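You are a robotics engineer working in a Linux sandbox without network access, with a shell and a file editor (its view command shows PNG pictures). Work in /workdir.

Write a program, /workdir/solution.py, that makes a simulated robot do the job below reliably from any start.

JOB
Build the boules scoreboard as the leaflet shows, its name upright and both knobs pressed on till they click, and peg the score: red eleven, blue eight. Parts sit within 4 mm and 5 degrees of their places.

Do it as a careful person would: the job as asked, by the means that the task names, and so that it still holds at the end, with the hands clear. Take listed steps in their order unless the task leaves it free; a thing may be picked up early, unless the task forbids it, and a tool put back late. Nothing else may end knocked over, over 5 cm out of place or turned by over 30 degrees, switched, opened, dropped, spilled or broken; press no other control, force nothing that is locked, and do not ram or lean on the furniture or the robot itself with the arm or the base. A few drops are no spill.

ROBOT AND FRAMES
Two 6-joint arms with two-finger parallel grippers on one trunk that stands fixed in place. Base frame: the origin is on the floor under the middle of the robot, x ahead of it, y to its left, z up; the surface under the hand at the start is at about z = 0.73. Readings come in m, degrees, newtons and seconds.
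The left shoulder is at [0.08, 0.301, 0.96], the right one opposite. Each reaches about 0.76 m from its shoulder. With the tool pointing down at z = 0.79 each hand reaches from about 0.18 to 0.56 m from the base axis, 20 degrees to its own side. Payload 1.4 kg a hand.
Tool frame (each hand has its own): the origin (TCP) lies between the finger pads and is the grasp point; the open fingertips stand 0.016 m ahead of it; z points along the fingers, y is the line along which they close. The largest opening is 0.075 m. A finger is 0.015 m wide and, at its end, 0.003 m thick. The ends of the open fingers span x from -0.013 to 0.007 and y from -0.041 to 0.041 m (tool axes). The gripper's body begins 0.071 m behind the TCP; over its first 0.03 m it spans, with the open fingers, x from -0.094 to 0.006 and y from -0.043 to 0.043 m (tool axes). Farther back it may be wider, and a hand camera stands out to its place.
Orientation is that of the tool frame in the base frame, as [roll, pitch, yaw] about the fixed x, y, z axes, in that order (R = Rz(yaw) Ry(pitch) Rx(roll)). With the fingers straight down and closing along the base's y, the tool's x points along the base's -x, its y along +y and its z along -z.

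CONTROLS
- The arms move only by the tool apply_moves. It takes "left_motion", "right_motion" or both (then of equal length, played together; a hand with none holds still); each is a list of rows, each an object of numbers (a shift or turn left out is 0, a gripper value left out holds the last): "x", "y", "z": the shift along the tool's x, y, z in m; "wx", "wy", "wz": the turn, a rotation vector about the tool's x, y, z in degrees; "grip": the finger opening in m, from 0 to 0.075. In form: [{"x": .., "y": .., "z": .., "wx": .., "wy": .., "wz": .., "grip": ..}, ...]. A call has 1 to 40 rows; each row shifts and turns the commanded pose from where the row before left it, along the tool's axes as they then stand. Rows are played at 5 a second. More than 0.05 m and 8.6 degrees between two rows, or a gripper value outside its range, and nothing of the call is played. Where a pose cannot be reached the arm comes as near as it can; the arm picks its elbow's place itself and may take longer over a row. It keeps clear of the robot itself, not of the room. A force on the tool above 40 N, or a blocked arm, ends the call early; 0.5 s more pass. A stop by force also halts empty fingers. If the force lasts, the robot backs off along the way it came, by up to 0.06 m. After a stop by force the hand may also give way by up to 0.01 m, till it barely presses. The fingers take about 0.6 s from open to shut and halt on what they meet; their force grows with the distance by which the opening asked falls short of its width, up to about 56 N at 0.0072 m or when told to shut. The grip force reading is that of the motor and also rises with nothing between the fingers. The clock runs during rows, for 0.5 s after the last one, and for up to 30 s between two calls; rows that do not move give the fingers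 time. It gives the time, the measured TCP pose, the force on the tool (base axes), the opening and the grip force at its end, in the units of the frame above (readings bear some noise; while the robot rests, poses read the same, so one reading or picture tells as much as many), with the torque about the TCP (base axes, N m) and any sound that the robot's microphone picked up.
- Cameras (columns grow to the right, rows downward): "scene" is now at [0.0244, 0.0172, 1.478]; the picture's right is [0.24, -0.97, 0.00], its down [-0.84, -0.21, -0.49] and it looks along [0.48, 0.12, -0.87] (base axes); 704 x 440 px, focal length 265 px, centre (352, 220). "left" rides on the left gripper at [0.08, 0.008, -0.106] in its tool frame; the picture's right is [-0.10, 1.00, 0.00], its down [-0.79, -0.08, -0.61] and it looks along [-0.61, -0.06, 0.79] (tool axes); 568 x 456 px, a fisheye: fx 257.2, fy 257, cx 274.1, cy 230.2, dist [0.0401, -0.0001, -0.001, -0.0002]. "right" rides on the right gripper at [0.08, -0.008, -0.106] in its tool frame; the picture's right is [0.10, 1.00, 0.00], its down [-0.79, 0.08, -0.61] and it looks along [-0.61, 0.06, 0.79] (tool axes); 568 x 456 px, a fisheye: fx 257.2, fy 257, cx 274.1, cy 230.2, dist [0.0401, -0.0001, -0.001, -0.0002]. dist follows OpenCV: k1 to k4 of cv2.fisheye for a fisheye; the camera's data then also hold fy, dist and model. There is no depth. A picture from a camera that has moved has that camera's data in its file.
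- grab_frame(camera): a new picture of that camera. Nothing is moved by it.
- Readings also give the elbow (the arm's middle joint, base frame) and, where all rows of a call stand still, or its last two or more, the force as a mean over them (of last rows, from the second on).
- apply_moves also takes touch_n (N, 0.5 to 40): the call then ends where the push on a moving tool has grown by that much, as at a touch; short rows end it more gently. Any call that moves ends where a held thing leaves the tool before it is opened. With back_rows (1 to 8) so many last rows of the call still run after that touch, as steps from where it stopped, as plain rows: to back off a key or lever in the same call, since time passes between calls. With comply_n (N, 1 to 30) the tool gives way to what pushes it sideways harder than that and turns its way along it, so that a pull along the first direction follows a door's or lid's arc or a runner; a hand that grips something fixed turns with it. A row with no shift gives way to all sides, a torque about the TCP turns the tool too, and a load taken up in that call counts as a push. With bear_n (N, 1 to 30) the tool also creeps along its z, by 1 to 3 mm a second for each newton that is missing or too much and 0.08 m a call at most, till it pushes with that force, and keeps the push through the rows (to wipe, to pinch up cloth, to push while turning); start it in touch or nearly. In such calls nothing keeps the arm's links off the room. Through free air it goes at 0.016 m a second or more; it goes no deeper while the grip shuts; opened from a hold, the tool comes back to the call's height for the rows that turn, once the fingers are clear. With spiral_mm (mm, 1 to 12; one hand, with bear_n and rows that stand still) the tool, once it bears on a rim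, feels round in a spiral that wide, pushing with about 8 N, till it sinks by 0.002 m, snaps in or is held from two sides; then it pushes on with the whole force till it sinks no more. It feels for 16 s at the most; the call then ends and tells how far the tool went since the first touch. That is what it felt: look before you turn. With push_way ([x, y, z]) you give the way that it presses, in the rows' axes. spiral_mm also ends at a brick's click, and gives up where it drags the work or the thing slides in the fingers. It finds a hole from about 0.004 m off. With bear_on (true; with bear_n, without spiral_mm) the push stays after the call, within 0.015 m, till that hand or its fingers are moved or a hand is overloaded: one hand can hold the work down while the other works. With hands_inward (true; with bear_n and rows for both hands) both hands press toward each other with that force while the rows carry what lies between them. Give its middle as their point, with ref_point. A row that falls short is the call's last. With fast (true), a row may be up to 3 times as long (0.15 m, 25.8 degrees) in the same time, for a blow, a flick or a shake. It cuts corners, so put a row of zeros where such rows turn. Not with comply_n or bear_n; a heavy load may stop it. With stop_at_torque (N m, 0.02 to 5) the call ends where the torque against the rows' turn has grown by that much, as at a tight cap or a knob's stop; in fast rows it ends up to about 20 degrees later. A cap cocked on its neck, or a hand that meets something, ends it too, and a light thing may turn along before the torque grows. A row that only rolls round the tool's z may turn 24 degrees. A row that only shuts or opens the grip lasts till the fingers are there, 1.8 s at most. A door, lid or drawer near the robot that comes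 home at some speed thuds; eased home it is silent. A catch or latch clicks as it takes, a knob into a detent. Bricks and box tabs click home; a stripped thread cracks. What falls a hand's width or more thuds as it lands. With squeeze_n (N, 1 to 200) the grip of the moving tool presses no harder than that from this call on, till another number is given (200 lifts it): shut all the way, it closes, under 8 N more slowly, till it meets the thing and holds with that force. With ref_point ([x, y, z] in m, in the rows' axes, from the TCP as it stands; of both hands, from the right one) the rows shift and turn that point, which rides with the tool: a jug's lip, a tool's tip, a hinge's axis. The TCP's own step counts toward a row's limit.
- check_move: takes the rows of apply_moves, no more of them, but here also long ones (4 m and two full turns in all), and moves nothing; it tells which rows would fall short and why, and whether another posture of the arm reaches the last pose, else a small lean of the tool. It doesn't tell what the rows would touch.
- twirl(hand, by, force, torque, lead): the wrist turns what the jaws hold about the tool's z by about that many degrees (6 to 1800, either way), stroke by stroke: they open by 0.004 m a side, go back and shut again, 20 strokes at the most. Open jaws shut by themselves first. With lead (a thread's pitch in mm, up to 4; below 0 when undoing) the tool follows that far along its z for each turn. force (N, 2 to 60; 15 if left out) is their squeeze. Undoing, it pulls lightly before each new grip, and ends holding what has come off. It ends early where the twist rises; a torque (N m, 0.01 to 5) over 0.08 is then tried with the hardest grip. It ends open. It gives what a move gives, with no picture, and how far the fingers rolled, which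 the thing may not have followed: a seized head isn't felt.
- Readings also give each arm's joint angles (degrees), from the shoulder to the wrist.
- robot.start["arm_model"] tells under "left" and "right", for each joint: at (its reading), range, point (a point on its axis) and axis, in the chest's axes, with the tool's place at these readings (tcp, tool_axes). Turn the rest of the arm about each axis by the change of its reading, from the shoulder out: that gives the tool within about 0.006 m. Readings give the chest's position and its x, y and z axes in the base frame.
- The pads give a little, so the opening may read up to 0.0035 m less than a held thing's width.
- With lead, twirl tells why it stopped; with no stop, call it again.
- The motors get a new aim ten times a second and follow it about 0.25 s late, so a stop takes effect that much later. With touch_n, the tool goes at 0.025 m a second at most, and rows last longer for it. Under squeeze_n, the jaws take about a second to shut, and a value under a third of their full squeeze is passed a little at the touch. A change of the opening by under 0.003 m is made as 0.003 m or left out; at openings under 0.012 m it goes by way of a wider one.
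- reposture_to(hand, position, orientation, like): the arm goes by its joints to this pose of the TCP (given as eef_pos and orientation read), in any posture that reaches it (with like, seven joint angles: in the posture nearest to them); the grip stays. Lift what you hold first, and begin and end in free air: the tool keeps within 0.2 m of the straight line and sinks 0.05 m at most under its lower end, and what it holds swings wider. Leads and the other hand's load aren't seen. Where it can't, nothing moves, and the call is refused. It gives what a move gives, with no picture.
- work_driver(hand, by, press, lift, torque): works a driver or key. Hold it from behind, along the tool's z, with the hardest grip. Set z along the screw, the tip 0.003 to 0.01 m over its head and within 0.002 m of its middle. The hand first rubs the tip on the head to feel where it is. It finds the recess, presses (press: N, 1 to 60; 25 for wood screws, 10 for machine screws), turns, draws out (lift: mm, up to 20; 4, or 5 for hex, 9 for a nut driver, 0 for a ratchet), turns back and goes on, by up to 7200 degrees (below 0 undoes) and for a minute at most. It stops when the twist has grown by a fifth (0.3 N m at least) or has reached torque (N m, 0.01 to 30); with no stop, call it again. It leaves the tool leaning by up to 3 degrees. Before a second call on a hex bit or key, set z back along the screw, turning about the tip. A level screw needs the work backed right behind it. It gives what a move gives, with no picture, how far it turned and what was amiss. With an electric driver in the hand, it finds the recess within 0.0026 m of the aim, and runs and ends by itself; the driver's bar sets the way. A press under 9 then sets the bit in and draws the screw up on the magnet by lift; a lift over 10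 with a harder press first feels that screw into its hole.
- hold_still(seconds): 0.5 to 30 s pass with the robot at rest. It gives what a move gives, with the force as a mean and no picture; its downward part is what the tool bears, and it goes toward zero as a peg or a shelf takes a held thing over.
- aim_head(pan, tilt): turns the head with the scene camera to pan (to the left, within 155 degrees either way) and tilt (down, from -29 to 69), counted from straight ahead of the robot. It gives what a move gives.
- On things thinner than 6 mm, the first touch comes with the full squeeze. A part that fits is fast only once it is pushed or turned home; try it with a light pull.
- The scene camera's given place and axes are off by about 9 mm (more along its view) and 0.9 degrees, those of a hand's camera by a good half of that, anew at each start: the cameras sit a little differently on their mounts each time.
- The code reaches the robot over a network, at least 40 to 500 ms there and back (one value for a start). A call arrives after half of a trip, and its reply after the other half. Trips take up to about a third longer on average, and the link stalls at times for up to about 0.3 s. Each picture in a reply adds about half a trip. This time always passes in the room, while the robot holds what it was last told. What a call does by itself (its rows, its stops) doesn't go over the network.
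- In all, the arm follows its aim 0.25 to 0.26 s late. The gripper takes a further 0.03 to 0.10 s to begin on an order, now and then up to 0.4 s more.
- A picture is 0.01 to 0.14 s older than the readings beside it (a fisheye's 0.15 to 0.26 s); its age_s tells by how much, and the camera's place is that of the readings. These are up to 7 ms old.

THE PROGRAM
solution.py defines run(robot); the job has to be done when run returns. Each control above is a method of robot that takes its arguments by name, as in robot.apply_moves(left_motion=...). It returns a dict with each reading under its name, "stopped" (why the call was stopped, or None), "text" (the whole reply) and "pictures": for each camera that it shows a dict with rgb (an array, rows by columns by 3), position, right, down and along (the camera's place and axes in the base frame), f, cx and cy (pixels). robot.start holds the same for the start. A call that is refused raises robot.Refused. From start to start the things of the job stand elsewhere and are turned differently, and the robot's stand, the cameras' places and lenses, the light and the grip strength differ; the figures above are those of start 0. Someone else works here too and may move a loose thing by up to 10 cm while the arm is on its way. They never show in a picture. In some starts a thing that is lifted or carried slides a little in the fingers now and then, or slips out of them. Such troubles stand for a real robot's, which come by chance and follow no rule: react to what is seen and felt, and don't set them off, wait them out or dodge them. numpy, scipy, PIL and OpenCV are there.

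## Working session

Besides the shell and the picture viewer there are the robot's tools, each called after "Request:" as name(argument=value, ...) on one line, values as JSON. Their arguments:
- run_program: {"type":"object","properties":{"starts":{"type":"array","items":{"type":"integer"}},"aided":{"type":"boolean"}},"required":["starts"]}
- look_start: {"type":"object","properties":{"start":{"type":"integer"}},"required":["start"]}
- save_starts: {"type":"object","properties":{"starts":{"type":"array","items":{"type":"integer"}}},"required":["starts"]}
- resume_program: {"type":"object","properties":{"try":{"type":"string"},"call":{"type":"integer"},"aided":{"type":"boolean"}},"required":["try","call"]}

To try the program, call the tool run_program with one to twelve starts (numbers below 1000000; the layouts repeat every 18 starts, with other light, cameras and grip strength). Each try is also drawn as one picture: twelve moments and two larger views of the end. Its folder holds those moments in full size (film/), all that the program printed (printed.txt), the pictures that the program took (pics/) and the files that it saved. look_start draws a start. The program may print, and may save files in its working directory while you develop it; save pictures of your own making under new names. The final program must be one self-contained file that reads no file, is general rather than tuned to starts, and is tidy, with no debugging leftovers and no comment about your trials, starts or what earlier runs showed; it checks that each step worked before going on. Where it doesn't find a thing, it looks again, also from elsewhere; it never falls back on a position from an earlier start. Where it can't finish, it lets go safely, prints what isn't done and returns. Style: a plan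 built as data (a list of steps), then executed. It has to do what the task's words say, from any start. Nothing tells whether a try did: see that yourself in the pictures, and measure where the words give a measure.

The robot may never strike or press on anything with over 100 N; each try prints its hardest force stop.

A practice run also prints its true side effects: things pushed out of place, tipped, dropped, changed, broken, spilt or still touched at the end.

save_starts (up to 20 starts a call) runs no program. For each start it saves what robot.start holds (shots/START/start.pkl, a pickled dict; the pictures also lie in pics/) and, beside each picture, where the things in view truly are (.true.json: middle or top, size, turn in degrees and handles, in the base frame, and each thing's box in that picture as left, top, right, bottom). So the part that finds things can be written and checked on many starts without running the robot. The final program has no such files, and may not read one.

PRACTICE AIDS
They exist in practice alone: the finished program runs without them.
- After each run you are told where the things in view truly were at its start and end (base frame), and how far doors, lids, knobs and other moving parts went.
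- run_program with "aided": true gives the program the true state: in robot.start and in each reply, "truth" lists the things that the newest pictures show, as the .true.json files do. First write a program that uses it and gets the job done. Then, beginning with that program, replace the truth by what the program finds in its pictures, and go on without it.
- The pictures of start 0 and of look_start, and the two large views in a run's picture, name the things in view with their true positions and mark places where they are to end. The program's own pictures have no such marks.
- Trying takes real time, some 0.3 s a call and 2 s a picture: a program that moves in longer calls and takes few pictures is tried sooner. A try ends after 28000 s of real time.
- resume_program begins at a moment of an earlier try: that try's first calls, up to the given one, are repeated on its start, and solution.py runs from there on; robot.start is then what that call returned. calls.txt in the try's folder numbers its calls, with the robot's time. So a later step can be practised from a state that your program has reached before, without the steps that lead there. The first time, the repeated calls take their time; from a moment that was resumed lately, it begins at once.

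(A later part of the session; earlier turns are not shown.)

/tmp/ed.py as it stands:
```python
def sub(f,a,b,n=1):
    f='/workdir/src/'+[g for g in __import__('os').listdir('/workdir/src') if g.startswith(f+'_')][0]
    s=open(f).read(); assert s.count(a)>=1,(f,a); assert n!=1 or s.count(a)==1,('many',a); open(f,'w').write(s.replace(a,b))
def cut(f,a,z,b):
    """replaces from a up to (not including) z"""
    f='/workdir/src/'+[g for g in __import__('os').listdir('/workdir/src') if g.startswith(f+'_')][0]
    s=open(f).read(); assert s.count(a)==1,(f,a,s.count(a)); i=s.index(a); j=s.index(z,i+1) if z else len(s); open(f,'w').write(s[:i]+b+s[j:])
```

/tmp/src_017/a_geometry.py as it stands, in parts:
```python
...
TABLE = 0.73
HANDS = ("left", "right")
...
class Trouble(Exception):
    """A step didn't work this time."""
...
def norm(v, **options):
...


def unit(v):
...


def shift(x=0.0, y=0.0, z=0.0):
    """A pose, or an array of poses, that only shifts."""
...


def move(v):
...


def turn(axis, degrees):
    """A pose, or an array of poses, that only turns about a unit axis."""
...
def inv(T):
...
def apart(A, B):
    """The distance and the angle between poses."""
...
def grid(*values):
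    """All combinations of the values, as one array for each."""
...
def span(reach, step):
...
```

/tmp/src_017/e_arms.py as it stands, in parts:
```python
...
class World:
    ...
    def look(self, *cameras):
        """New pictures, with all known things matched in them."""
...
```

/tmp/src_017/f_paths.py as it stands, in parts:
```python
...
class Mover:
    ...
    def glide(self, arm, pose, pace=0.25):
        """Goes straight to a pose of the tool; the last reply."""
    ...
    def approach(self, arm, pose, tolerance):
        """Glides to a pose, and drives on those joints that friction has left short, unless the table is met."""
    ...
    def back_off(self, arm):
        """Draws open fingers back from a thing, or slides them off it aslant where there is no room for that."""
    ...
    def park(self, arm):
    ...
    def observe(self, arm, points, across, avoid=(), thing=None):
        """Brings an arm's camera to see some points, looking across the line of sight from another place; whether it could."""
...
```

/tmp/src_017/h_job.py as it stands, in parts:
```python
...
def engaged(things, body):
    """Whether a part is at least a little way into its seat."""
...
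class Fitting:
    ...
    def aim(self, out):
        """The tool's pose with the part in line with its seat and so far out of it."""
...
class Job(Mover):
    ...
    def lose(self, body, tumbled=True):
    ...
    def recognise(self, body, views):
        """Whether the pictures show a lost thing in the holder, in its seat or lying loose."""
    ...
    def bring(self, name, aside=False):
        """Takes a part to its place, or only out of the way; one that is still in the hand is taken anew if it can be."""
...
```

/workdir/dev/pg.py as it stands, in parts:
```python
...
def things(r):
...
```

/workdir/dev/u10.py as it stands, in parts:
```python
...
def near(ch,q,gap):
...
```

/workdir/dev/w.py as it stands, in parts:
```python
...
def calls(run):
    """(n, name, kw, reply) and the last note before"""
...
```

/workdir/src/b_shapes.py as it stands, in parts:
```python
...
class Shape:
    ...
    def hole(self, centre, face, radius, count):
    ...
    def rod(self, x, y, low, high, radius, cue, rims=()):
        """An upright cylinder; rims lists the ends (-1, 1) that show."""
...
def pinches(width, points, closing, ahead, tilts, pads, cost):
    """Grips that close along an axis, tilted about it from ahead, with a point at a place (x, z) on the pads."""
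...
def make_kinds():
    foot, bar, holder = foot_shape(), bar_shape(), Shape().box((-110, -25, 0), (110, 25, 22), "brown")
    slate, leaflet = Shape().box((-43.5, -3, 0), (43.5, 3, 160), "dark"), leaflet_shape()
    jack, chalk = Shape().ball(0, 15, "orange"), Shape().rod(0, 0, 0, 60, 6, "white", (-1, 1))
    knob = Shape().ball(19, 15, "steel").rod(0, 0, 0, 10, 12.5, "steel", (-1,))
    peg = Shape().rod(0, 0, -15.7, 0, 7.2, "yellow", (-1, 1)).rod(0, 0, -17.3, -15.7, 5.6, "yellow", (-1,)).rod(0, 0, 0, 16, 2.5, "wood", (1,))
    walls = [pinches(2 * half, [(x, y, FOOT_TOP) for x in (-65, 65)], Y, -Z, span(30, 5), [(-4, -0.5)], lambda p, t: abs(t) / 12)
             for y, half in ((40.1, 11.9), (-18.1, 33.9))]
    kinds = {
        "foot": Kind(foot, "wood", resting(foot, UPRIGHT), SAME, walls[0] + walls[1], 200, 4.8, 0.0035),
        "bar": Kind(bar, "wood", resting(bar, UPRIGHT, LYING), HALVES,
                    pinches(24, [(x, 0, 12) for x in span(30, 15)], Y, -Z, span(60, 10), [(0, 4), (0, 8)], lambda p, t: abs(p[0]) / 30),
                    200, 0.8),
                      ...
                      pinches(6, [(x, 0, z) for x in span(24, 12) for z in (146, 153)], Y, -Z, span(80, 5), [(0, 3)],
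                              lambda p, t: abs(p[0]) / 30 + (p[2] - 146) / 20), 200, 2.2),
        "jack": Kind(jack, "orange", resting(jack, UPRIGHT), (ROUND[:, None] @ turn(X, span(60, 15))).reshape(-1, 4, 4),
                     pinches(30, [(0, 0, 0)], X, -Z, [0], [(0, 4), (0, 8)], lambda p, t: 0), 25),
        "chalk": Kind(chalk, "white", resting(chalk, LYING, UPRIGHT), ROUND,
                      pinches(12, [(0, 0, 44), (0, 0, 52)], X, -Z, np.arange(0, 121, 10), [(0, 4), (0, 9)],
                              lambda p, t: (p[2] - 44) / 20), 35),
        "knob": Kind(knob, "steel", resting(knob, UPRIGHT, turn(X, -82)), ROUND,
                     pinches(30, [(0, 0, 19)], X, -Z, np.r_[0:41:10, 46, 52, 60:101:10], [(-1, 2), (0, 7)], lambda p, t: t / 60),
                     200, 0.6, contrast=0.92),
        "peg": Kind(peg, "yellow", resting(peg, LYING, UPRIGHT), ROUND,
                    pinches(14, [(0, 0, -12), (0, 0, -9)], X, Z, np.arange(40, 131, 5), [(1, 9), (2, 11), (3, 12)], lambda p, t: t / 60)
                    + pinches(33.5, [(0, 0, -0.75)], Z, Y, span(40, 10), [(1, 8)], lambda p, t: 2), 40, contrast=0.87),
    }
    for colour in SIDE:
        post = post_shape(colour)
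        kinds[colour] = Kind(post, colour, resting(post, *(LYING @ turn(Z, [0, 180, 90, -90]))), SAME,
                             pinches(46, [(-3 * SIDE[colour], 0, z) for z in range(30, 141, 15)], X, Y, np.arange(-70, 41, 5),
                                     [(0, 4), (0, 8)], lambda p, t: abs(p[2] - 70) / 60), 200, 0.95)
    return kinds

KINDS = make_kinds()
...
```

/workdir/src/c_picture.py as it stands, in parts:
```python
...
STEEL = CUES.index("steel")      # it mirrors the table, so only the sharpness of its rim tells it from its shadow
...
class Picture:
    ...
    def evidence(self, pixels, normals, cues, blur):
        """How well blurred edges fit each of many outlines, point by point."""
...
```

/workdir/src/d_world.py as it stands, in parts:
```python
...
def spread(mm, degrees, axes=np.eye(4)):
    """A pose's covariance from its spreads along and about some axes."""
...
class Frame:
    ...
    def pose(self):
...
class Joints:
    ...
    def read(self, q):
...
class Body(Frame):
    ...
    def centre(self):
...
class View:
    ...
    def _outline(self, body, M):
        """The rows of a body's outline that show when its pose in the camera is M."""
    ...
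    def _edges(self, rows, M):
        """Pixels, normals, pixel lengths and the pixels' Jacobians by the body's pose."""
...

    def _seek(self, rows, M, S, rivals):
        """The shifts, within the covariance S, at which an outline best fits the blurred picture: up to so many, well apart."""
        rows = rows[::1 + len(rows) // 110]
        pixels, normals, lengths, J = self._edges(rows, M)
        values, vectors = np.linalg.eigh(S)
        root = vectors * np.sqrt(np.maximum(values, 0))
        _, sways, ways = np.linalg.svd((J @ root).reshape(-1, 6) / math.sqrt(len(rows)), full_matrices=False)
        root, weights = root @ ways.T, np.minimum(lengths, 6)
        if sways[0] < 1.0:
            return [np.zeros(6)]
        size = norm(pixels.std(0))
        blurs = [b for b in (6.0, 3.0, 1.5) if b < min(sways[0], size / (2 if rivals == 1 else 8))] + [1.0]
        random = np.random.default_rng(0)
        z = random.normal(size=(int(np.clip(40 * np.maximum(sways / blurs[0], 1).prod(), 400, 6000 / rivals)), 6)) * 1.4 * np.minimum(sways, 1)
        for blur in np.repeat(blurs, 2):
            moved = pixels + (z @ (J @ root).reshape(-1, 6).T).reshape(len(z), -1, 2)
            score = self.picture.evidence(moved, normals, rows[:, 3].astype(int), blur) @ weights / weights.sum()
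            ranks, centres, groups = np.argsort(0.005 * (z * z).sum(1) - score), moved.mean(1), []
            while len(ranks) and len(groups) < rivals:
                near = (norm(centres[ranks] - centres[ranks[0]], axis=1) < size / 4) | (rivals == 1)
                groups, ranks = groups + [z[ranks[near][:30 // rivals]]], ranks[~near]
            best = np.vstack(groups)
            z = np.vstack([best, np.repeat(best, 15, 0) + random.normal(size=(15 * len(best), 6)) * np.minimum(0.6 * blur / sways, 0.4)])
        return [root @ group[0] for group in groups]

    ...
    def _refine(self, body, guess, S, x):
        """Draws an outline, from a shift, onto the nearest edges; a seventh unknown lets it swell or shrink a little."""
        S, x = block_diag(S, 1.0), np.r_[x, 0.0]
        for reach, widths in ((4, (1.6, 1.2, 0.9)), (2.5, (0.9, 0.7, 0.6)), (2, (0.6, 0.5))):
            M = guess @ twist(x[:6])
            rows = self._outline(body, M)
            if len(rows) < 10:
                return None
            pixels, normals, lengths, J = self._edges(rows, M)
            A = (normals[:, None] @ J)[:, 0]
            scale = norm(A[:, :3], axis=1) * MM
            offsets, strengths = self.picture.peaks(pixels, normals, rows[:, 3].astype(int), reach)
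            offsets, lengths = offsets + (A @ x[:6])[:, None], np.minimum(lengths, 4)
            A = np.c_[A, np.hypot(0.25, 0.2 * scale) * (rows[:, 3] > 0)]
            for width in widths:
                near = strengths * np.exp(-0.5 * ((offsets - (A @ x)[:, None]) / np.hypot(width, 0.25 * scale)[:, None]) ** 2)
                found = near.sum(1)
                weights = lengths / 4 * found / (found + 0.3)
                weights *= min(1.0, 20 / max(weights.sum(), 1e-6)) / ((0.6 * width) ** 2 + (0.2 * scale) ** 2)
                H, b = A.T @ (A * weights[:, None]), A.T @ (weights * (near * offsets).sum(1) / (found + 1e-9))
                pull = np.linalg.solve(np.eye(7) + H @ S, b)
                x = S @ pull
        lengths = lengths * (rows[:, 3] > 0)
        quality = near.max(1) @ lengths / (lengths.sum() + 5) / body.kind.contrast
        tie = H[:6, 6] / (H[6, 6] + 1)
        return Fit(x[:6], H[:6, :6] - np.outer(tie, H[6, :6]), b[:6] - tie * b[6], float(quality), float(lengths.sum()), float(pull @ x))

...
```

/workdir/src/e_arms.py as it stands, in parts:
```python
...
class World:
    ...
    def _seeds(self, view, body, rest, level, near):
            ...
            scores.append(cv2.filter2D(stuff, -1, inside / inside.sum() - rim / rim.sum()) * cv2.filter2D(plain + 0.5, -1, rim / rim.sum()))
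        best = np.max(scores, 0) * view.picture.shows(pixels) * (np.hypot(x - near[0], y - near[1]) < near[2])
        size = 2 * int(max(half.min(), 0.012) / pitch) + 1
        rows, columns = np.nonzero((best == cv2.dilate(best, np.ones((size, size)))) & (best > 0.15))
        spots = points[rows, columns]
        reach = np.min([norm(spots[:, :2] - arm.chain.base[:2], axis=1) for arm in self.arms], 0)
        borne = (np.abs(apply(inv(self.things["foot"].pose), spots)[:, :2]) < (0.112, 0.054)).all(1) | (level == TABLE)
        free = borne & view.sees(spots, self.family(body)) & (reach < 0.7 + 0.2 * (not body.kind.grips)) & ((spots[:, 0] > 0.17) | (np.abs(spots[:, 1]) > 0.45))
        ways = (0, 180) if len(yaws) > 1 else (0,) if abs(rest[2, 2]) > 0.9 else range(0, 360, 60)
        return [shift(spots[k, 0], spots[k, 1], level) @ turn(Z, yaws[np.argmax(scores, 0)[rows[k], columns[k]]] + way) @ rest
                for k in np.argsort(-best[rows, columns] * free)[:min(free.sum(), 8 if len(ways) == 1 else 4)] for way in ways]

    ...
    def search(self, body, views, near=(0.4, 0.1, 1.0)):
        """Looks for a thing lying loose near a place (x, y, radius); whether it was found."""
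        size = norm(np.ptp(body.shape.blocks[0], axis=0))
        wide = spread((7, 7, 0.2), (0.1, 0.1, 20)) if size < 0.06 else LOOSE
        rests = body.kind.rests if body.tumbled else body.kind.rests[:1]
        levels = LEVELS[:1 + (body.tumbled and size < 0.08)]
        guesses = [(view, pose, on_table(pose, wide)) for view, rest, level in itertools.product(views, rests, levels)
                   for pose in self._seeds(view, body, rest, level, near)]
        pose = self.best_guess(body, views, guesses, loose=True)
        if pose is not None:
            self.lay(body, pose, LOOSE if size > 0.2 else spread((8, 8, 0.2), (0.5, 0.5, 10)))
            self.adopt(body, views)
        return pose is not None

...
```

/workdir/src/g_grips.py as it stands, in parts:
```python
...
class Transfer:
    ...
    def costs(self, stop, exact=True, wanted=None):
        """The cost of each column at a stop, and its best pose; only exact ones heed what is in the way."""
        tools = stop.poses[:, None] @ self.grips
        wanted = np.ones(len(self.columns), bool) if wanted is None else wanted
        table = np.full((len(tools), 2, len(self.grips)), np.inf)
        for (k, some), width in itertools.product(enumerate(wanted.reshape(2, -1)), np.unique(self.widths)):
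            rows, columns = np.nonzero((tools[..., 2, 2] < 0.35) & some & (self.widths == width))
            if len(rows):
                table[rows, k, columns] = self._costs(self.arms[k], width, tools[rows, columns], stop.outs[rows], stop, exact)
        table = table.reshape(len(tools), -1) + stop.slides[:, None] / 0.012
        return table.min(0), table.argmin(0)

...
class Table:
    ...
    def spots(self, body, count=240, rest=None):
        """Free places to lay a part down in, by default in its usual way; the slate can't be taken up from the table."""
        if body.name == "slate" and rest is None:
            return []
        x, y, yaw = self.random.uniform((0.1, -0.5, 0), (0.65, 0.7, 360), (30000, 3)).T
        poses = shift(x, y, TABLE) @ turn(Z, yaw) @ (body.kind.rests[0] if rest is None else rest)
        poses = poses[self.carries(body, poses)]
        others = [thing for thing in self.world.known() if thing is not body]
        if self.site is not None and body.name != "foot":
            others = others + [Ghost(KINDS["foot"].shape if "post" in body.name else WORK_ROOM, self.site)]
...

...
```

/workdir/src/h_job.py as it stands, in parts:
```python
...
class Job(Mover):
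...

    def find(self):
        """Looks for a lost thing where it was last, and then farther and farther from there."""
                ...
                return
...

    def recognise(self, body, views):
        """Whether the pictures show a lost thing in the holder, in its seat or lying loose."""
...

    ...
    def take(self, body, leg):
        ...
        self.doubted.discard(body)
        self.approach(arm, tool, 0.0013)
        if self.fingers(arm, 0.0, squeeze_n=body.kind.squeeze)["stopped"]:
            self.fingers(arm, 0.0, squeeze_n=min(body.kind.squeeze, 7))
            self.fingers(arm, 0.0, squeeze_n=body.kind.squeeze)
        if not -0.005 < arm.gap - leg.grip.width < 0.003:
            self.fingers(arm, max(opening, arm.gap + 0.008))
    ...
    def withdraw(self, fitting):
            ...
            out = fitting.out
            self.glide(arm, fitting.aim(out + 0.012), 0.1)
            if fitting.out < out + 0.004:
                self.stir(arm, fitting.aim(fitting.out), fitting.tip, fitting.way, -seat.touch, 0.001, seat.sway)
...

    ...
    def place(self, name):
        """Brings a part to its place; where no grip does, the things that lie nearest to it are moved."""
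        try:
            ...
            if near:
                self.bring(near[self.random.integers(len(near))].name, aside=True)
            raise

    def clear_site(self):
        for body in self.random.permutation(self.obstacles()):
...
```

```bash
cd /workdir; cat dev/f; grep -n -E "slipped|left the tool|NoGrip|search|lose|find" runs/017_start42/trace.txt | sed -n 1,60p | cut -c1-200; echo; grep -n -E "slipped|left the tool|NoGrip|search|lose|find" runs/017_start45/trace.txt | sed -n 1,60p | cut -c1-200
```

```text
#!/bin/bash
# f start from to keep
r=$(basename $(ls -d /workdir/runs/*_start$1 | tail -1))
L=1 /workdir/dev/tr $r $2 $3 | grep -v "! bring\|! place\|! play\|^[0-9]* place\|^[0-9]* bring\|push" | python -c "
import sys,re
keep='$4'.split(',')
for l in sys.stdin:
    if ' look ' in l: l=re.sub(r' ([a-z]{4}) [0-9!/]+',lambda m:m.group(0) if m.group(1) in keep else '',l)
    print(re.sub(' trim .*','',l.rstrip())[:${W:-130}])"
3:   6   18   11   search foot True [409.99 112.66]
4:   6   18   12   search red post True [316.69 369.21]
5:   6   18   13   search blue post True [360.23 278.47]
6:   6   18   15   search holder True [ 490.19 -204.05]
7:   6   18   17   search name bar True [ 337.78 -165.12]
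8:   6   18   19   search leaflet True [591.19  79.21]
9:   6   18   20   search first knob True [ 499.57 -359.1 ]
10:   6   18   21   search second knob True [590.86 -41.68]
11:   6   18   22   search first peg True [ 232.38 -114.68]
12:   6   18   22   search second peg False 
14:  11   34   40   lose first peg tumbled=False
15:  11   34   40   lose second knob tumbled=False
16:  11   34   40   lose second peg tumbled=False
17:  11   34   43   search second knob False 
18:  11   34   43   search first peg False 
19:  11   34   43   search second peg False 
21:  16   46   55   lose first peg tumbled=False
22:  16   46   55   lose second knob tumbled=False
23:  16   46   55   lose second peg tumbled=False
24:  16   46   57   search second knob True [194.72 153.04]
25:  16   46   60   search first peg True [ 237.59 -107.22]
26:  16   46   60   search second peg False 
28:  21   57   76   lose second knob tumbled=False
29:  21   57   76   lose second peg tumbled=False
30:  21   57   79   search second knob True [197.82 155.94]
31:  21   57   81   search second peg True [ 198.42 -154.3 ]
60:  57  182  517      search second knob True [192.29 156.57]
209: 243  694 1203      search first knob True [ 328.51 -126.32]
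251: 297  858 1385      search second knob False 
253: 297  858 1385     lose second knob tumbled=False
257: 297  858 1385  find
261: 304  880 1405   search second knob True [192.25 156.39]
266: 310  909 1422      search second knob False 
269: 313  916 1427      search second knob False 
280: 323  940 1450      REPLY stopped in row 9 (right hand): the held thing left the tool; the commanded pose is now the measured one ['stopped in row 9 (right hand): the held thing left the tool; the
281: 323  940 1450      ! play Trouble('stopped in row 9 (right hand): the held thing left the tool; the commanded pose is now the measured one')
282: 323  940 1450     ! put Trouble('stopped in row 9 (right hand): the held thing left the tool; the commanded pose is now the measured one')
283: 323  940 1450    ! bring Trouble('stopped in row 9 (right hand): the held thing left the tool; the commanded pose is now the measured one')
284: 323  940 1450   ! place Trouble('stopped in row 9 (right hand): the held thing left the tool; the commanded pose is now the measured one')
285: 323  940 1450  lose second knob
286: 323  940 1450  find
290: 330  957 1478   search second knob True [190.94 147.48]
313: 355 1072 1566      search second knob True [193.23 151.33]
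317: 361 1098 1588      search second knob True [189.2  139.31]
319: 361 1098 1589    ! bring NoGrip('no grip takes the second knob to its place')
320: 361 1098 1589   ! place NoGrip('no grip takes the second knob to its place')
323: 361 1098 1591    ! bring NoGrip('no grip takes the second knob to its place')
324: 361 1098 1591   ! place NoGrip('no grip takes the second knob to its place')
327: 361 1098 1592    ! bring NoGrip('no grip takes the second knob to its place')
328: 361 1098 1592   ! place NoGrip('no grip takes the second knob to its place')
331: 361 1098 1593    ! bring NoGrip('no grip takes the second knob to its place')
332: 361 1098 1593   ! place NoGrip('no grip takes the second knob to its place')

3:   6   19   12   search foot True [380.08  -1.3 ]
4:   6   19   13   search red post True [375.94 331.58]
5:   6   19   14   search blue post True [322.75 245.  ]
6:   6   19   17   search holder True [ 517.51 -265.52]
7:   6   19   19   search name bar True [427.01 177.72]
8:   6   19   20   search leaflet True [598.85  98.  ]
9:   6   19   20   search first knob True [ 236.   -120.78]
10:   6   19   21   search second knob True [ 316.7  -190.02]
11:   6   19   22   search first peg True [ 243.64 -213.98]
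12:   6   19   22   search second peg True [ 249.08 -173.27]
14:  11   34   42   lose blue post tumbled=False
15:  11   34   45   search blue post True [323.87 244.88]
227: 279  695 1222      REPLY stopped in row 9 (right hand): the held thing left the tool; the commanded pose is now the measured one ['stopped in row 9 (right hand): the held thing left the tool; the
228: 279  695 1222      ! play Trouble('stopped in row 9 (right hand): the held thing left the tool; the commanded pose is now the measured one')
229: 279  695 1222     ! insert Trouble('stopped in row 9 (right hand): the held thing left the tool; the commanded pose is now the measured one')
230: 279  695 1222    ! bring Trouble('stopped in row 9 (right hand): the held thing left the tool; the commanded pose is now the measured one')
231: 279  695 1222   ! place Trouble('stopped in row 9 (right hand): the held thing left the tool; the commanded pose is now the measured one')
232: 279  695 1222  lose second knob
233: 279  695 1222  find
237: 286  711 1259   search second knob True [ 441.11 -127.09]
240: 286  711 1261    ! bring NoGrip('no grip takes the second knob to its place')
241: 286  711 1261   ! place NoGrip('no grip takes the second knob to its place')
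244: 286  711 1262    ! bring NoGrip('no grip takes the second knob to its place')
245: 286  711 1262   ! place NoGrip('no grip takes the second knob to its place')
248: 286  711 1264    ! bring NoGrip('no grip takes the second knob to its place')
249: 286  711 1264   ! place NoGrip('no grip takes the second knob to its place')
252: 286  711 1266    ! bring NoGrip('no grip takes the second knob to its place')
253: 286  711 1266   ! place NoGrip('no grip takes the second knob to its place')
256: 286  711 1269    ! bring NoGrip('no grip takes the second knob to its place')
257: 286  711 1269   ! place NoGrip('no grip takes the second knob to its place')
260: 286  711 1271    ! bring NoGrip('no grip takes the second knob to its place')
261: 286  711 1271   ! place NoGrip('no grip takes the second knob to its place')
```

```bash
cd /workdir; dev/f 42 270 365 skno,sekn,skno | cut -c1-170 | head -70; cat dev/c.py; cat dev/u12.py; cat dev/u15.py
```

```text
272 look left,right skno 37 first knob off [-1.36 0.8 20.53] rot [0.19 0.39 0.26]
275 se3 [1.2 -0.2 -0.3] deg 0.21
276 gl [1.4 0.5 -0.3] deg 0.2 tip [-1.2 1 7.7] rot [-0.1 0.2 0.1]
276 enter first knob short 0 strength 34
277 stir 1.5N r2 tip [-0.5 -2.6 1.8] rot [-0.8 -0.1 0.1]
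278 gl [1.7 -0.3 4.3] deg 0.7 tip [-0.6 1.9 1.4] rot [0.6 0.2 0]
278 press first knob short 0 strength 34
285 REPLY None ['heard: snap']
286 relax tip [-2.4 -1 -0.4] rot [-0.4 0.4 0.2]
286 release left
287 fingers 44.9 -> 44.9 force 0
288 gl [0.3 1.6 -2.5] deg 0.6
288 verify first knob
291 look left,right
291 take second knob left grip [0 -1 21] z[0 0.64 -0.77]
294 fingers 46.0 -> 44.9 force 0
297 search second knob False
297 look left skno 37
297 lose second knob tumbled=False
297 ! take Trouble("the second knob isn't where it was")
297 find
297 observe left
298 observe right
304 look left,right,scene
304 search second knob True [192.25 156.39]
304 take second knob right grip [0 0 21] z[0 0.5 -0.87]
306 fingers 46.0 -> 46.3 force 0
310 search second knob False
310 look right skno 38
311 se1 [3 1.1 -1.3] deg 0.21
313 search second knob False
313 look right skno 35
314 se1 [0.4 0.8 1.1] deg 0.21
315 gl [0 -0.6 -2.5] deg 0.2
316 gl [-1.8 -0.6 -0.7] deg 0.5
317 gl [-0.3 1.6 -0.2] deg 0.2
318 gl [-1.4 -0.8 -0.2] deg 0.5
319 fingers 0.0 -> 28.6 force 57
320 gl [0.2 -1 -3] deg 0.5
322 look right skno 52
322 put right
323 REPLY stopped in row 9 (right hand): the held thing left the tool; the commanded pose is now the measured one ['stopped in row
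323 ! put Trouble('stopped in row 9 (right hand): the held thing left the tool; the commanded pose is now the measured one')
323 lose second knob
323 find
323 observe left
325 observe right
330 look left,right,scene
330 search second knob True [190.94 147.48]
330 take second knob right grip [0 -4 24] z[0 0.64 -0.77]
333 fingers 46.0 -> 46.0 force 0
337 look right skno 79
338 se1 [1 1.9 -0.1] deg 0.38
340 look right skno 69
343 se3 [-1.2 0.2 0.3] deg 0.20
344 gl [5.4 -0.7 4.1] deg 0.9
345 gl [4.8 -1.3 3.9] deg 0.8
346 REPLY None ["right hand out of reach, approached as far as the arm can: row 2 (row 2: the arm would meet the robot's body; sho
346 ! glide Trouble('out of reach')
346 ! take Trouble('out of reach')
346 take second knob left grip [0 -1 21] z[0 0.64 -0.77]
349 fingers 46.0 -> 44.9 force 0
352 look left skno 45
353 se1 [2 -1.5 0.9] deg 0.72
355 search second knob True [193.23 151.33]
355 look left skno 44
355 take second knob right grip [0 -7 19] z[0 1 0]
357 fingers 46.0 -> 46.0 force 0
361 search second knob True [189.2 139.31]
361 look right skno 49
"""c.py half run:k:name ... tiles of plain/overlay crops (run = start number in the newest batch unless NNN_K)"""
from w import *
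half=int(sys.argv[1]); T=[]; S=int(os.environ.get('S',240))
def runname(r):
    if '_' in r: a,b=r.split('_'); return '%03d_start%s'%(int(a),b)
    return os.path.basename(sorted(glob.glob('/workdir/runs/*_start%s'%r))[-1])
for a in sys.argv[2:]:
    r,ks,name=a.split(':'); run=runname(r)
    name=[n for n in PARTS if (n[0]+n.split()[-1][:3] if ' ' in n else n[:4])==name or n==name][0]
    for k in ks.split(','):
        w,V=restore(run,int(k)); b=w.things[name]
        for v in V:
            if v.picture.bend is None and not os.environ.get('SCENE'): continue
            if not v.picture.shows(v.pixels(np.array([b.centre])))[0]: continue
            ims=[cv2.resize(zoom(v,b.centre,half,S/2/half,l),(S,S)) for l in (False,True)]
            cv2.putText(ims[0],r+':'+k,(3,14),0,0.5,(255,0,255),1); T.append(np.hstack(ims))
n=int(os.environ.get('N',4))
while len(T)%n and len(T)>n: T.append(T[0]*0)
Image.fromarray(np.vstack([np.hstack(T[i:i+n]) for i in range(0,len(T),n)])).save('/workdir/pics/a.png')
from w import *
run=sys.argv[1]; k=int(sys.argv[2]); name=sys.argv[3]
job=revive(run,k); verbose()
m=View.match
def mm(s,body,pose,S):
    f=m(s,body,pose,S)
    if body.name==name and f: print('     match sig',np.sqrt(np.diag(S))[:3].round(4)*1e3,'q %.2f len %.0f sur %.1f'%(f.quality,f.length,f.surprise),(f.shift[:3]*1e3).round(1),np.degrees(f.shift[3:]).round(1))
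    return f
View.match=mm
job.look(*job.cams)
from w import *
np.set_printoptions(precision=0,suppress=True,linewidth=200)
for run in sys.argv[1:]:
    st,C,N=calls(run)
    for k,c in enumerate(C):
        if c and c[0]=='apply_moves' and c[2].get('stopped') and 'left the tool' in c[2]['stopped']:
            h='left' if 'left_motion' in c[1] else 'right'
            j=max(j for j in range(1,k) if C[j][0]=='apply_moves' and C[j][1].get(h+'_motion',[{}])[0].get('grip')==0)
            a,b=read_pose(C[j][2],h),read_pose(c[2],h)
            print(run,k,'moved',(b-a)[:3,3]*1e3,'deg %.0f'%apart(a,b)[1],'dt %.1f'%(c[2]['clock']-C[j][2]['clock']),'at',b[:3,3]*1e3,'gap %.1f'%(c[2][h+'_finger_gap']*1e3))
            name=[l for l,_,_ in STATES[run][max(i for i in STATES[run] if i<=k)][2]['loads'] if l]
            print('   ',name)
            key={'first knob':'ball knob','second knob':'ball knob'}.get(name[0],name[0]) if name else 'slate'
            for i in range(k,k+12):
                if C[i][0]=='grab_frame':
                    th=C[i][2].get('truth'); th=th['things'] if isinstance(th,dict) else th
                    print('     ',i,[(np.array(t['centre'])*1e3,t['yaw'],np.array(t['size'])*1e3) for t in th if t['name']==key])
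```

```bash
cd /workdir/dev; python c.py 45 42:297,304,310,313,330,337,340,352,355,361:skno 45:286:skno; python - <<'E'
from w import *
for run,ks in (('017_start42',(297,304,310,330,337,352,361)),('017_start45',(284,285,286))):
    st,C,N=calls(run)
    for k in ks:
        for j in range(k-2,k+1):
            if C[j][0]=='grab_frame':
                th=C[j][2].get('truth'); th=th['things'] if isinstance(th,dict) else th
                print(run,j,C[j][1],[(t['centre'],t['yaw'],t['size']) for t in th if t['name']=='ball knob' and t['centre'][2]<0.9])
E
```

```text
017_start42 297 {'camera': 'left'} [([0.198, 0.162, 0.747], 0.0, [0.028, 0.03, 0.034])]
017_start42 302 {'camera': 'left'} [([0.198, 0.162, 0.747], 0.0, [0.028, 0.03, 0.034])]
017_start42 303 {'camera': 'right'} [([0.198, 0.162, 0.747], 0.0, [0.028, 0.03, 0.034])]
017_start42 304 {'camera': 'scene'} [([0.198, 0.162, 0.747], 0.0, [0.028, 0.03, 0.034])]
017_start42 310 {'camera': 'right'} [([0.198, 0.162, 0.747], 0.0, [0.028, 0.03, 0.034])]
017_start42 328 {'camera': 'left'} [([0.197, 0.153, 0.747], -3.0, [0.028, 0.03, 0.034])]
017_start42 329 {'camera': 'right'} [([0.197, 0.153, 0.747], -3.0, [0.028, 0.03, 0.034])]
017_start42 330 {'camera': 'scene'} [([0.197, 0.153, 0.747], -3.0, [0.028, 0.03, 0.034])]
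017_start42 337 {'camera': 'right'} [([0.197, 0.153, 0.747], -3.0, [0.028, 0.03, 0.034])]
017_start42 352 {'camera': 'left'} [([0.196, 0.151, 0.747], -1.0, [0.028, 0.03, 0.034])]
017_start42 361 {'camera': 'right'} [([0.196, 0.151, 0.747], -1.0, [0.028, 0.03, 0.034])]
017_start45 284 {'camera': 'left'} [([0.456, -0.14, 0.744], 165.0, [0.028, 0.03, 0.034])]
017_start45 284 {'camera': 'left'} [([0.456, -0.14, 0.744], 165.0, [0.028, 0.03, 0.034])]
017_start45 285 {'camera': 'right'} [([0.456, -0.14, 0.744], 165.0, [0.028, 0.03, 0.034])]
017_start45 284 {'camera': 'left'} [([0.456, -0.14, 0.744], 165.0, [0.028, 0.03, 0.034])]
017_start45 285 {'camera': 'right'} [([0.456, -0.14, 0.744], 165.0, [0.028, 0.03, 0.034])]
017_start45 286 {'camera': 'scene'} [([0.456, -0.14, 0.744], 165.0, [0.028, 0.03, 0.034])]
```

View /workdir/pics/a.png

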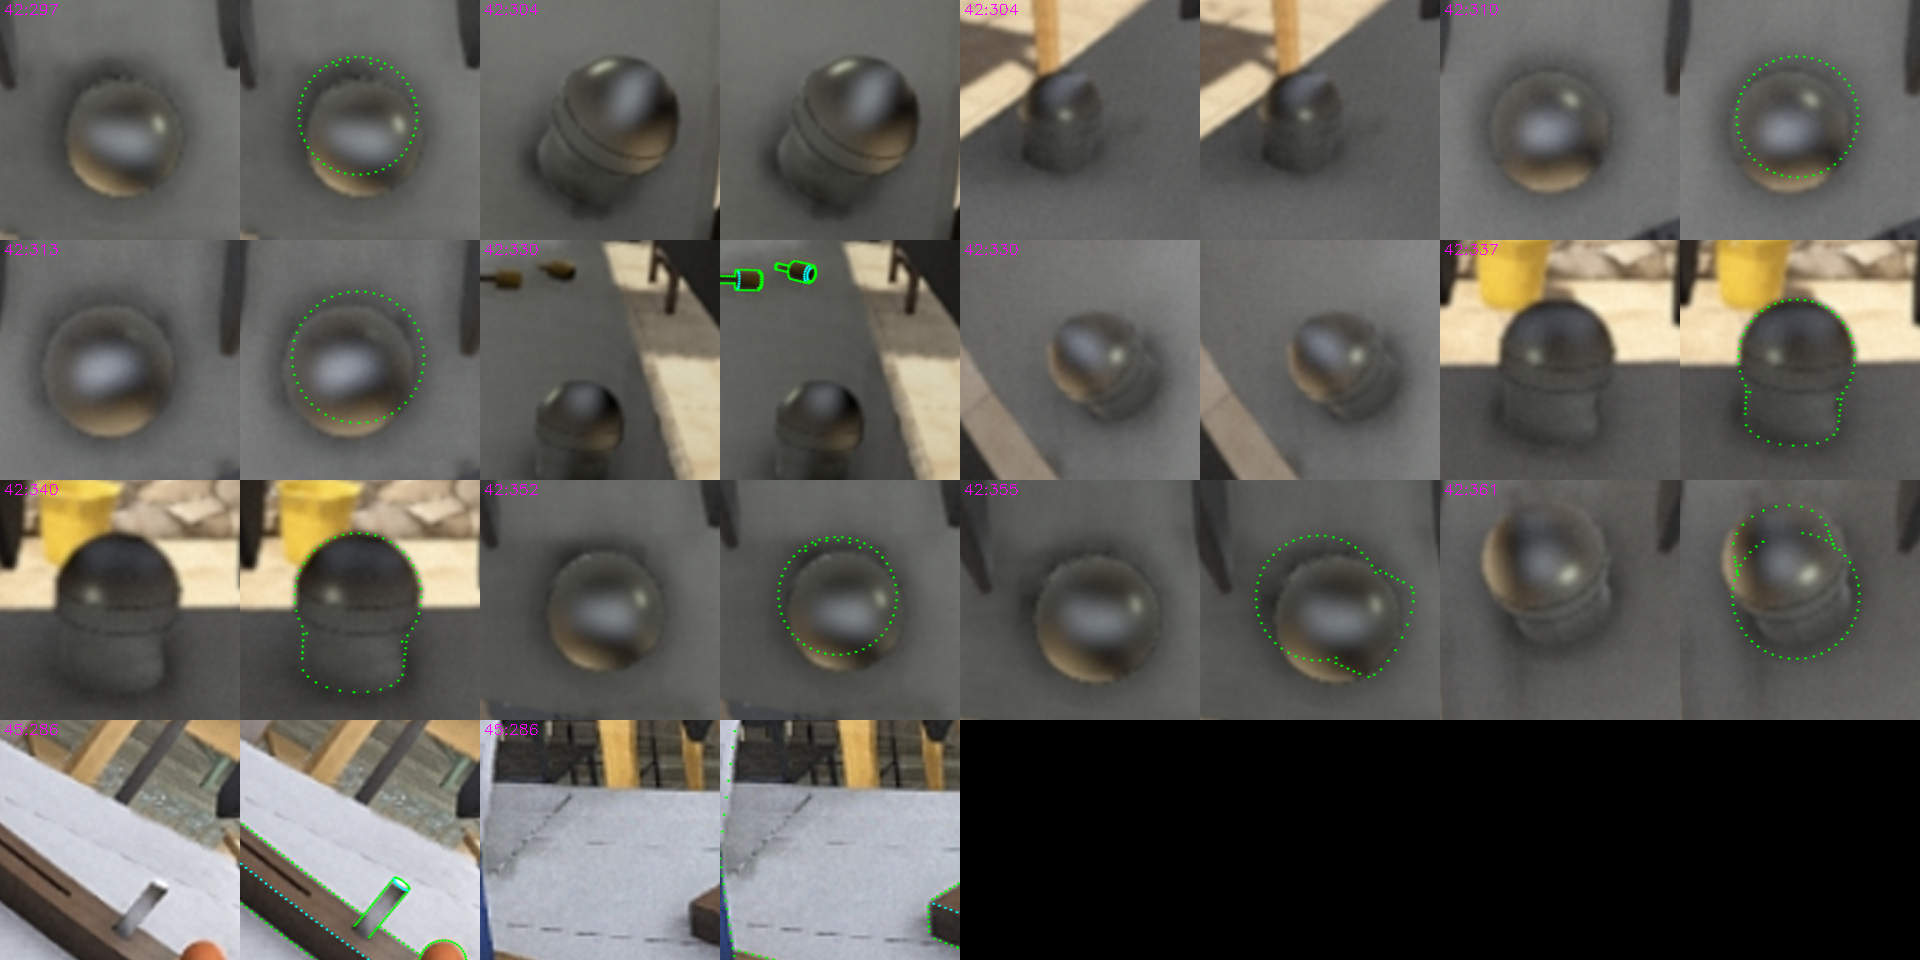

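```bash
cd /workdir; cp -r src /tmp/src_pre018; python - <<'E'
exec(open('/tmp/ed.py').read())
cut('d','    def _seek(self, rows, M, S, rivals):','        for reach, widths in', '''    def _seek(self, rows, M, S):
        """The shift, within the covariance S, at which an outline best fits the blurred picture."""
        rows = rows[::1 + len(rows) // 110]
        pixels, normals, lengths, J = self._edges(rows, M)
        values, vectors = np.linalg.eigh(S)
        root = vectors * np.sqrt(np.maximum(values, 0))
        _, sways, ways = np.linalg.svd((J @ root).reshape(-1, 6) / math.sqrt(len(rows)), full_matrices=False)
        root, weights = root @ ways.T, np.minimum(lengths, 6)
        if sways[0] < 1.0:
            return np.zeros(6)
        blurs = [b for b in (6.0, 3.0, 1.5) if b < min(sways[0], norm(pixels.std(0)) / (8 if STEEL in rows[:, 3] else 2))] + [1.0]
        random = np.random.default_rng(0)
        z = random.normal(size=(int(np.clip(40 * np.maximum(sways / blurs[0], 1).prod(), 400, 6000)), 6)) * 1.4 * np.minimum(sways, 1)
        for blur in np.repeat(blurs, 2):
            moved = pixels + (z @ (J @ root).reshape(-1, 6).T).reshape(len(z), -1, 2)
            score = self.picture.evidence(moved, normals, rows[:, 3].astype(int), blur) @ weights / weights.sum()
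            best = z[np.argsort(0.005 * (z * z).sum(1) - score)[:30]]
            z = np.vstack([best, np.repeat(best, 15, 0) + random.normal(size=(450, 6)) * np.minimum(0.6 * blur / sways, 0.4)])
        return root @ z[0]

    def match(self, body, pose, S):
        """Fits a body, guessed at a pose with the covariance S against the camera."""
        guess = inv(self.camera.pose) @ pose
        rows = self._outline(body, guess)
        return self._refine(body, guess, S, self._seek(rows, guess, S)) if len(rows) >= 10 else None

    def _refine(self, body, guess, S, x):
        """Draws an outline, from a shift, onto the nearest edges; a seventh unknown lets it swell or shrink a little."""
        S, x = block_diag(S, 1.0), np.r_[x, 0.0]
''')
sub('e','else range(0, 360, 60)','else range(0, 360, 30)')
sub('e','spread((7, 7, 0.2), (0.1, 0.1, 20))','spread((7, 7, 0.2), (0.1, 0.1, 12))')
E
cd dev; time python k2.py r1; time python k3.py ul
```

```text
r1 close 254 err med 0.45 >2: 0.035 >3: 0.008 | q true 0.55 0.63 0.74 0.81 | near 0.20 0.36 0.45 | off 0.15 0.34 0.67
r1 far 454 err med 0.46 >2: 0.068 >3: 0.033 | q true 0.52 0.63 0.74 0.82 | near 0.24 0.43 0.61 | off 0.18 0.38 0.56
136 missed 2 lying 5 err>4 9
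[('16_18:158', np.float64(0.21), True, False, 3, np.float64(0.747)), ('16_19:135', np.float64(0.23), True, True, 5, np.float64(0.749)), ('16_19:231', np.float64(0.21), True, True, 11, np.float64(0.749)), ('16_22:384', np.float64(0.16), True, False, 3, np.float64(0.747)), ('16_25:42', np.float64(0.25), True, True, 8, np.float64(0.749)), ('16_25:526', np.float64(0.19), False, True, 0, np.float64(0.749)), ('16_26:61', np.float64(0.29), True, True, 5, np.float64(0.749)), ('16_26:132', np.float64(0.26), True, True, 4, np.float64(0.749)), ('16_26:149', np.float64(0.3), True, False, 11, np.float64(0.747)), ('16_35:38', np.float64(0.19), True, False, 3, np.float64(0.747)), ('16_35:274', np.float64(0.15), True, True, 8, np.float64(0.749)), ('17_36:295', np.float64(0.23), False, True, 0, np.float64(0.749)), ('17_38:156', np.float64(0.23), True, False, 3, np.float64(0.747)), ('17_39:175', np.float64(0.11), True, True, 6, np.float64(0.749)), ('17_39:199', np.float64(0.1), True, True, 6, np.float64(0.749)), ('17_42:337', np.float64(0.18), True, True, 5, np.float64(0.749))]
real	1m3.225s
user	2m0.299s
sys	0m1.438s

real	2m55.922s
user	4m37.515s
sys	0m2.895s
```

View /workdir/pics/a.png

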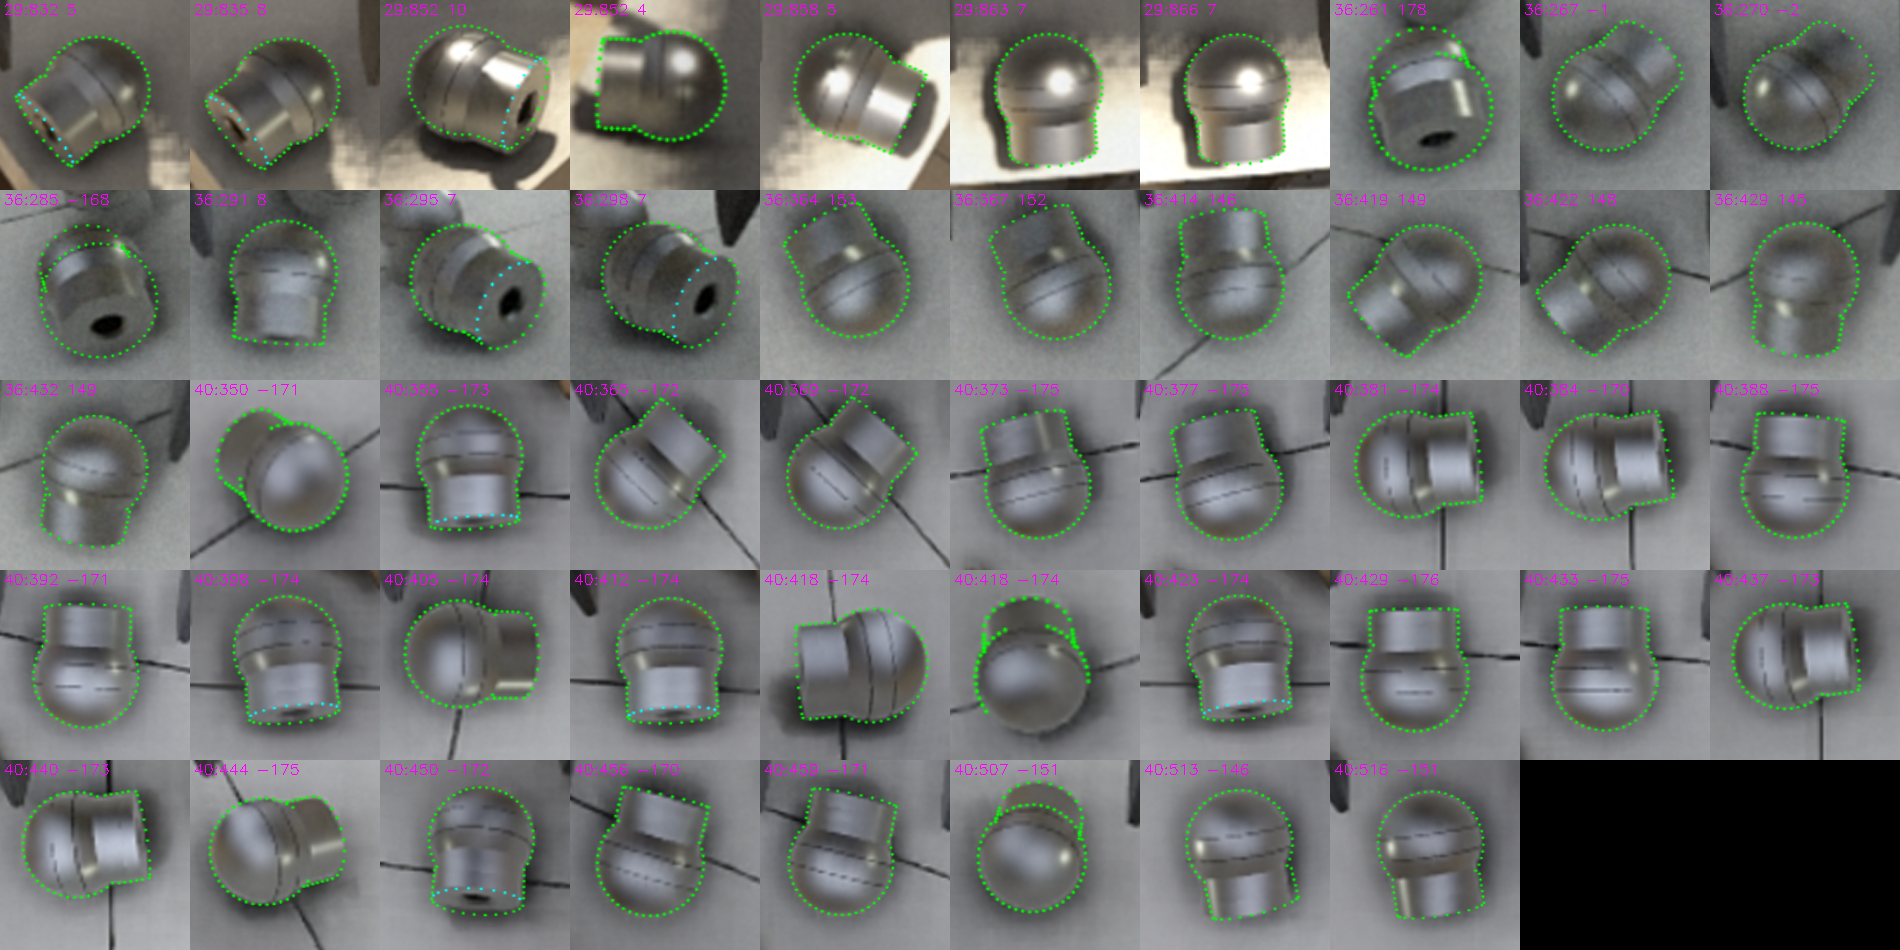

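```bash
cd /workdir; python - <<'E'
exec(open('/tmp/ed.py').read())
sub('b','.rod(0, 0, 0, 10, 12.5, "steel", (-1,))','.rod(0, 0, 0, 10, 12.5, "steel", (-1,)).hole(0 * Z, -Z, 4, 12)')
sub('b','''np.r_[0:41:10, 46, 52, 60:101:10], [(-1, 2), (0, 7)], lambda p, t: t / 60),
                     200, 0.6, contrast=0.92),''','''np.r_[0:41:10, 46, 52, 60:101:10], [(-1, 2), (0, 7)], lambda p, t: t / 60)
                     + pinches(34, [(0, 0, 17)], Z, Y, span(30, 15), [(0, 4)], lambda p, t: 2)
                     + pinches(37, [(1, 0, 16)], unit(X - Z), Y, span(30, 15), [(0, 4)], lambda p, t: 4)
                     + pinches(37, [(-1, 0, 16)], unit(X + Z), Y, span(30, 15), [(0, 4)], lambda p, t: 4),
                     200, 0.6, contrast=0.92),''')
# pressed from above
sub('g','rows, columns = np.nonzero((tools[..., 2, 2] < 0.35) & some & (self.widths == width))','rows, columns = np.nonzero((tools[..., 2, 2] < (-0.8 if stop.pressed else 0.35)) & some & (self.widths == width))')
cut('g','''        """Free places to lay a part down in,''','        poses = poses[self.carries','''        """Free places to lay a part down in; the slate can't be taken up from the table, and a fallen knob may stay on its side."""
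        if body.name == "slate" and rest is None:
            return []
        rests = body.kind.rests[:1 + (body.tumbled and body.kind is KINDS["knob"])] if rest is None else [rest]
        x, y, yaw = self.random.uniform((0.1, -0.5, 0), (0.65, 0.7, 360), (30000, 3)).T
        poses = shift(x, y, TABLE) @ turn(Z, yaw) @ np.resize(rests, (len(x), 4, 4))
''')
cut('h','    def find(self):','    def recognise(','''    def watch(self, place, width):
        """Pictures of a stretch of table round a place, from both free hands and from the head."""
        across = place + self.random.normal(size=3)
        for arm in self.world.arms:
            if not arm.load and not self.observe(arm, place + np.outer((-0.5, 0.5), width * Y), across):
                self.park(arm)
            across = arm.camera.pose[:3, 3]
        return self.look(*HANDS, "scene")

    def find(self):
        """Looks for a lost thing where it was last, and then farther and farther from there."""
        body = next(body for body in self.things.values() if not body.known)
        last = np.r_[body.centre[:2], TABLE]
        x, y = grid((0.3, 0.52), np.arange(-0.4, 0.7, 0.2))
        places = [body.centre, last] + sorted(np.c_[x, y, np.full(len(x), TABLE)], key=lambda place: norm(place - last))
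        for k, place in enumerate(places):
            if self.recognise(body, self.watch(place, 0.24 if k else 0.08)):
                if body.parent or norm(body.centre - place) < 0.03:
                    return
                # What was seen off to one side has to bear a close look.
                self.lose(body, tumbled=False)
                if self.recognise(body, self.watch(body.centre, 0.04)):
                    return
        raise Trouble("can't find the " + body.name)

''')
sub('h','''        self.approach(arm, tool, 0.0013)
''','''        self.approach(arm, tool, 0.0013)
        if apart(tool, arm.tool.pose)[0] > 0.007:
            self.back_off(arm)
            raise Trouble("something stops the fingers before the " + body.name)
''')
sub('h','''            self.glide(arm, fitting.aim(out + 0.012), 0.1)
''','''            back = move(-0.012 * fitting.way) @ (fitting.aim(out) if engaged(self.things, fitting.body) else arm.tool.pose)
            self.glide(arm, back, 0.1)
''')
sub('h','''        """Brings a part to its place; where no grip does, the things that lie nearest to it are moved."""''','''        """Brings a part to its place; where no grip does, the things that lie nearest to it are moved, or it is looked at anew."""''')
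sub('h','''                self.bring(near[self.random.integers(len(near))].name, aside=True)
            raise''','''                self.bring(near[self.random.integers(len(near))].name, aside=True)
            elif body.tumbled and body.parent is None:
                self.lose(body)
            raise''')
E
cd dev; time python k3.py l
```

```text
real	1m0.611s
user	1m12.944s
sys	0m0.841s
```

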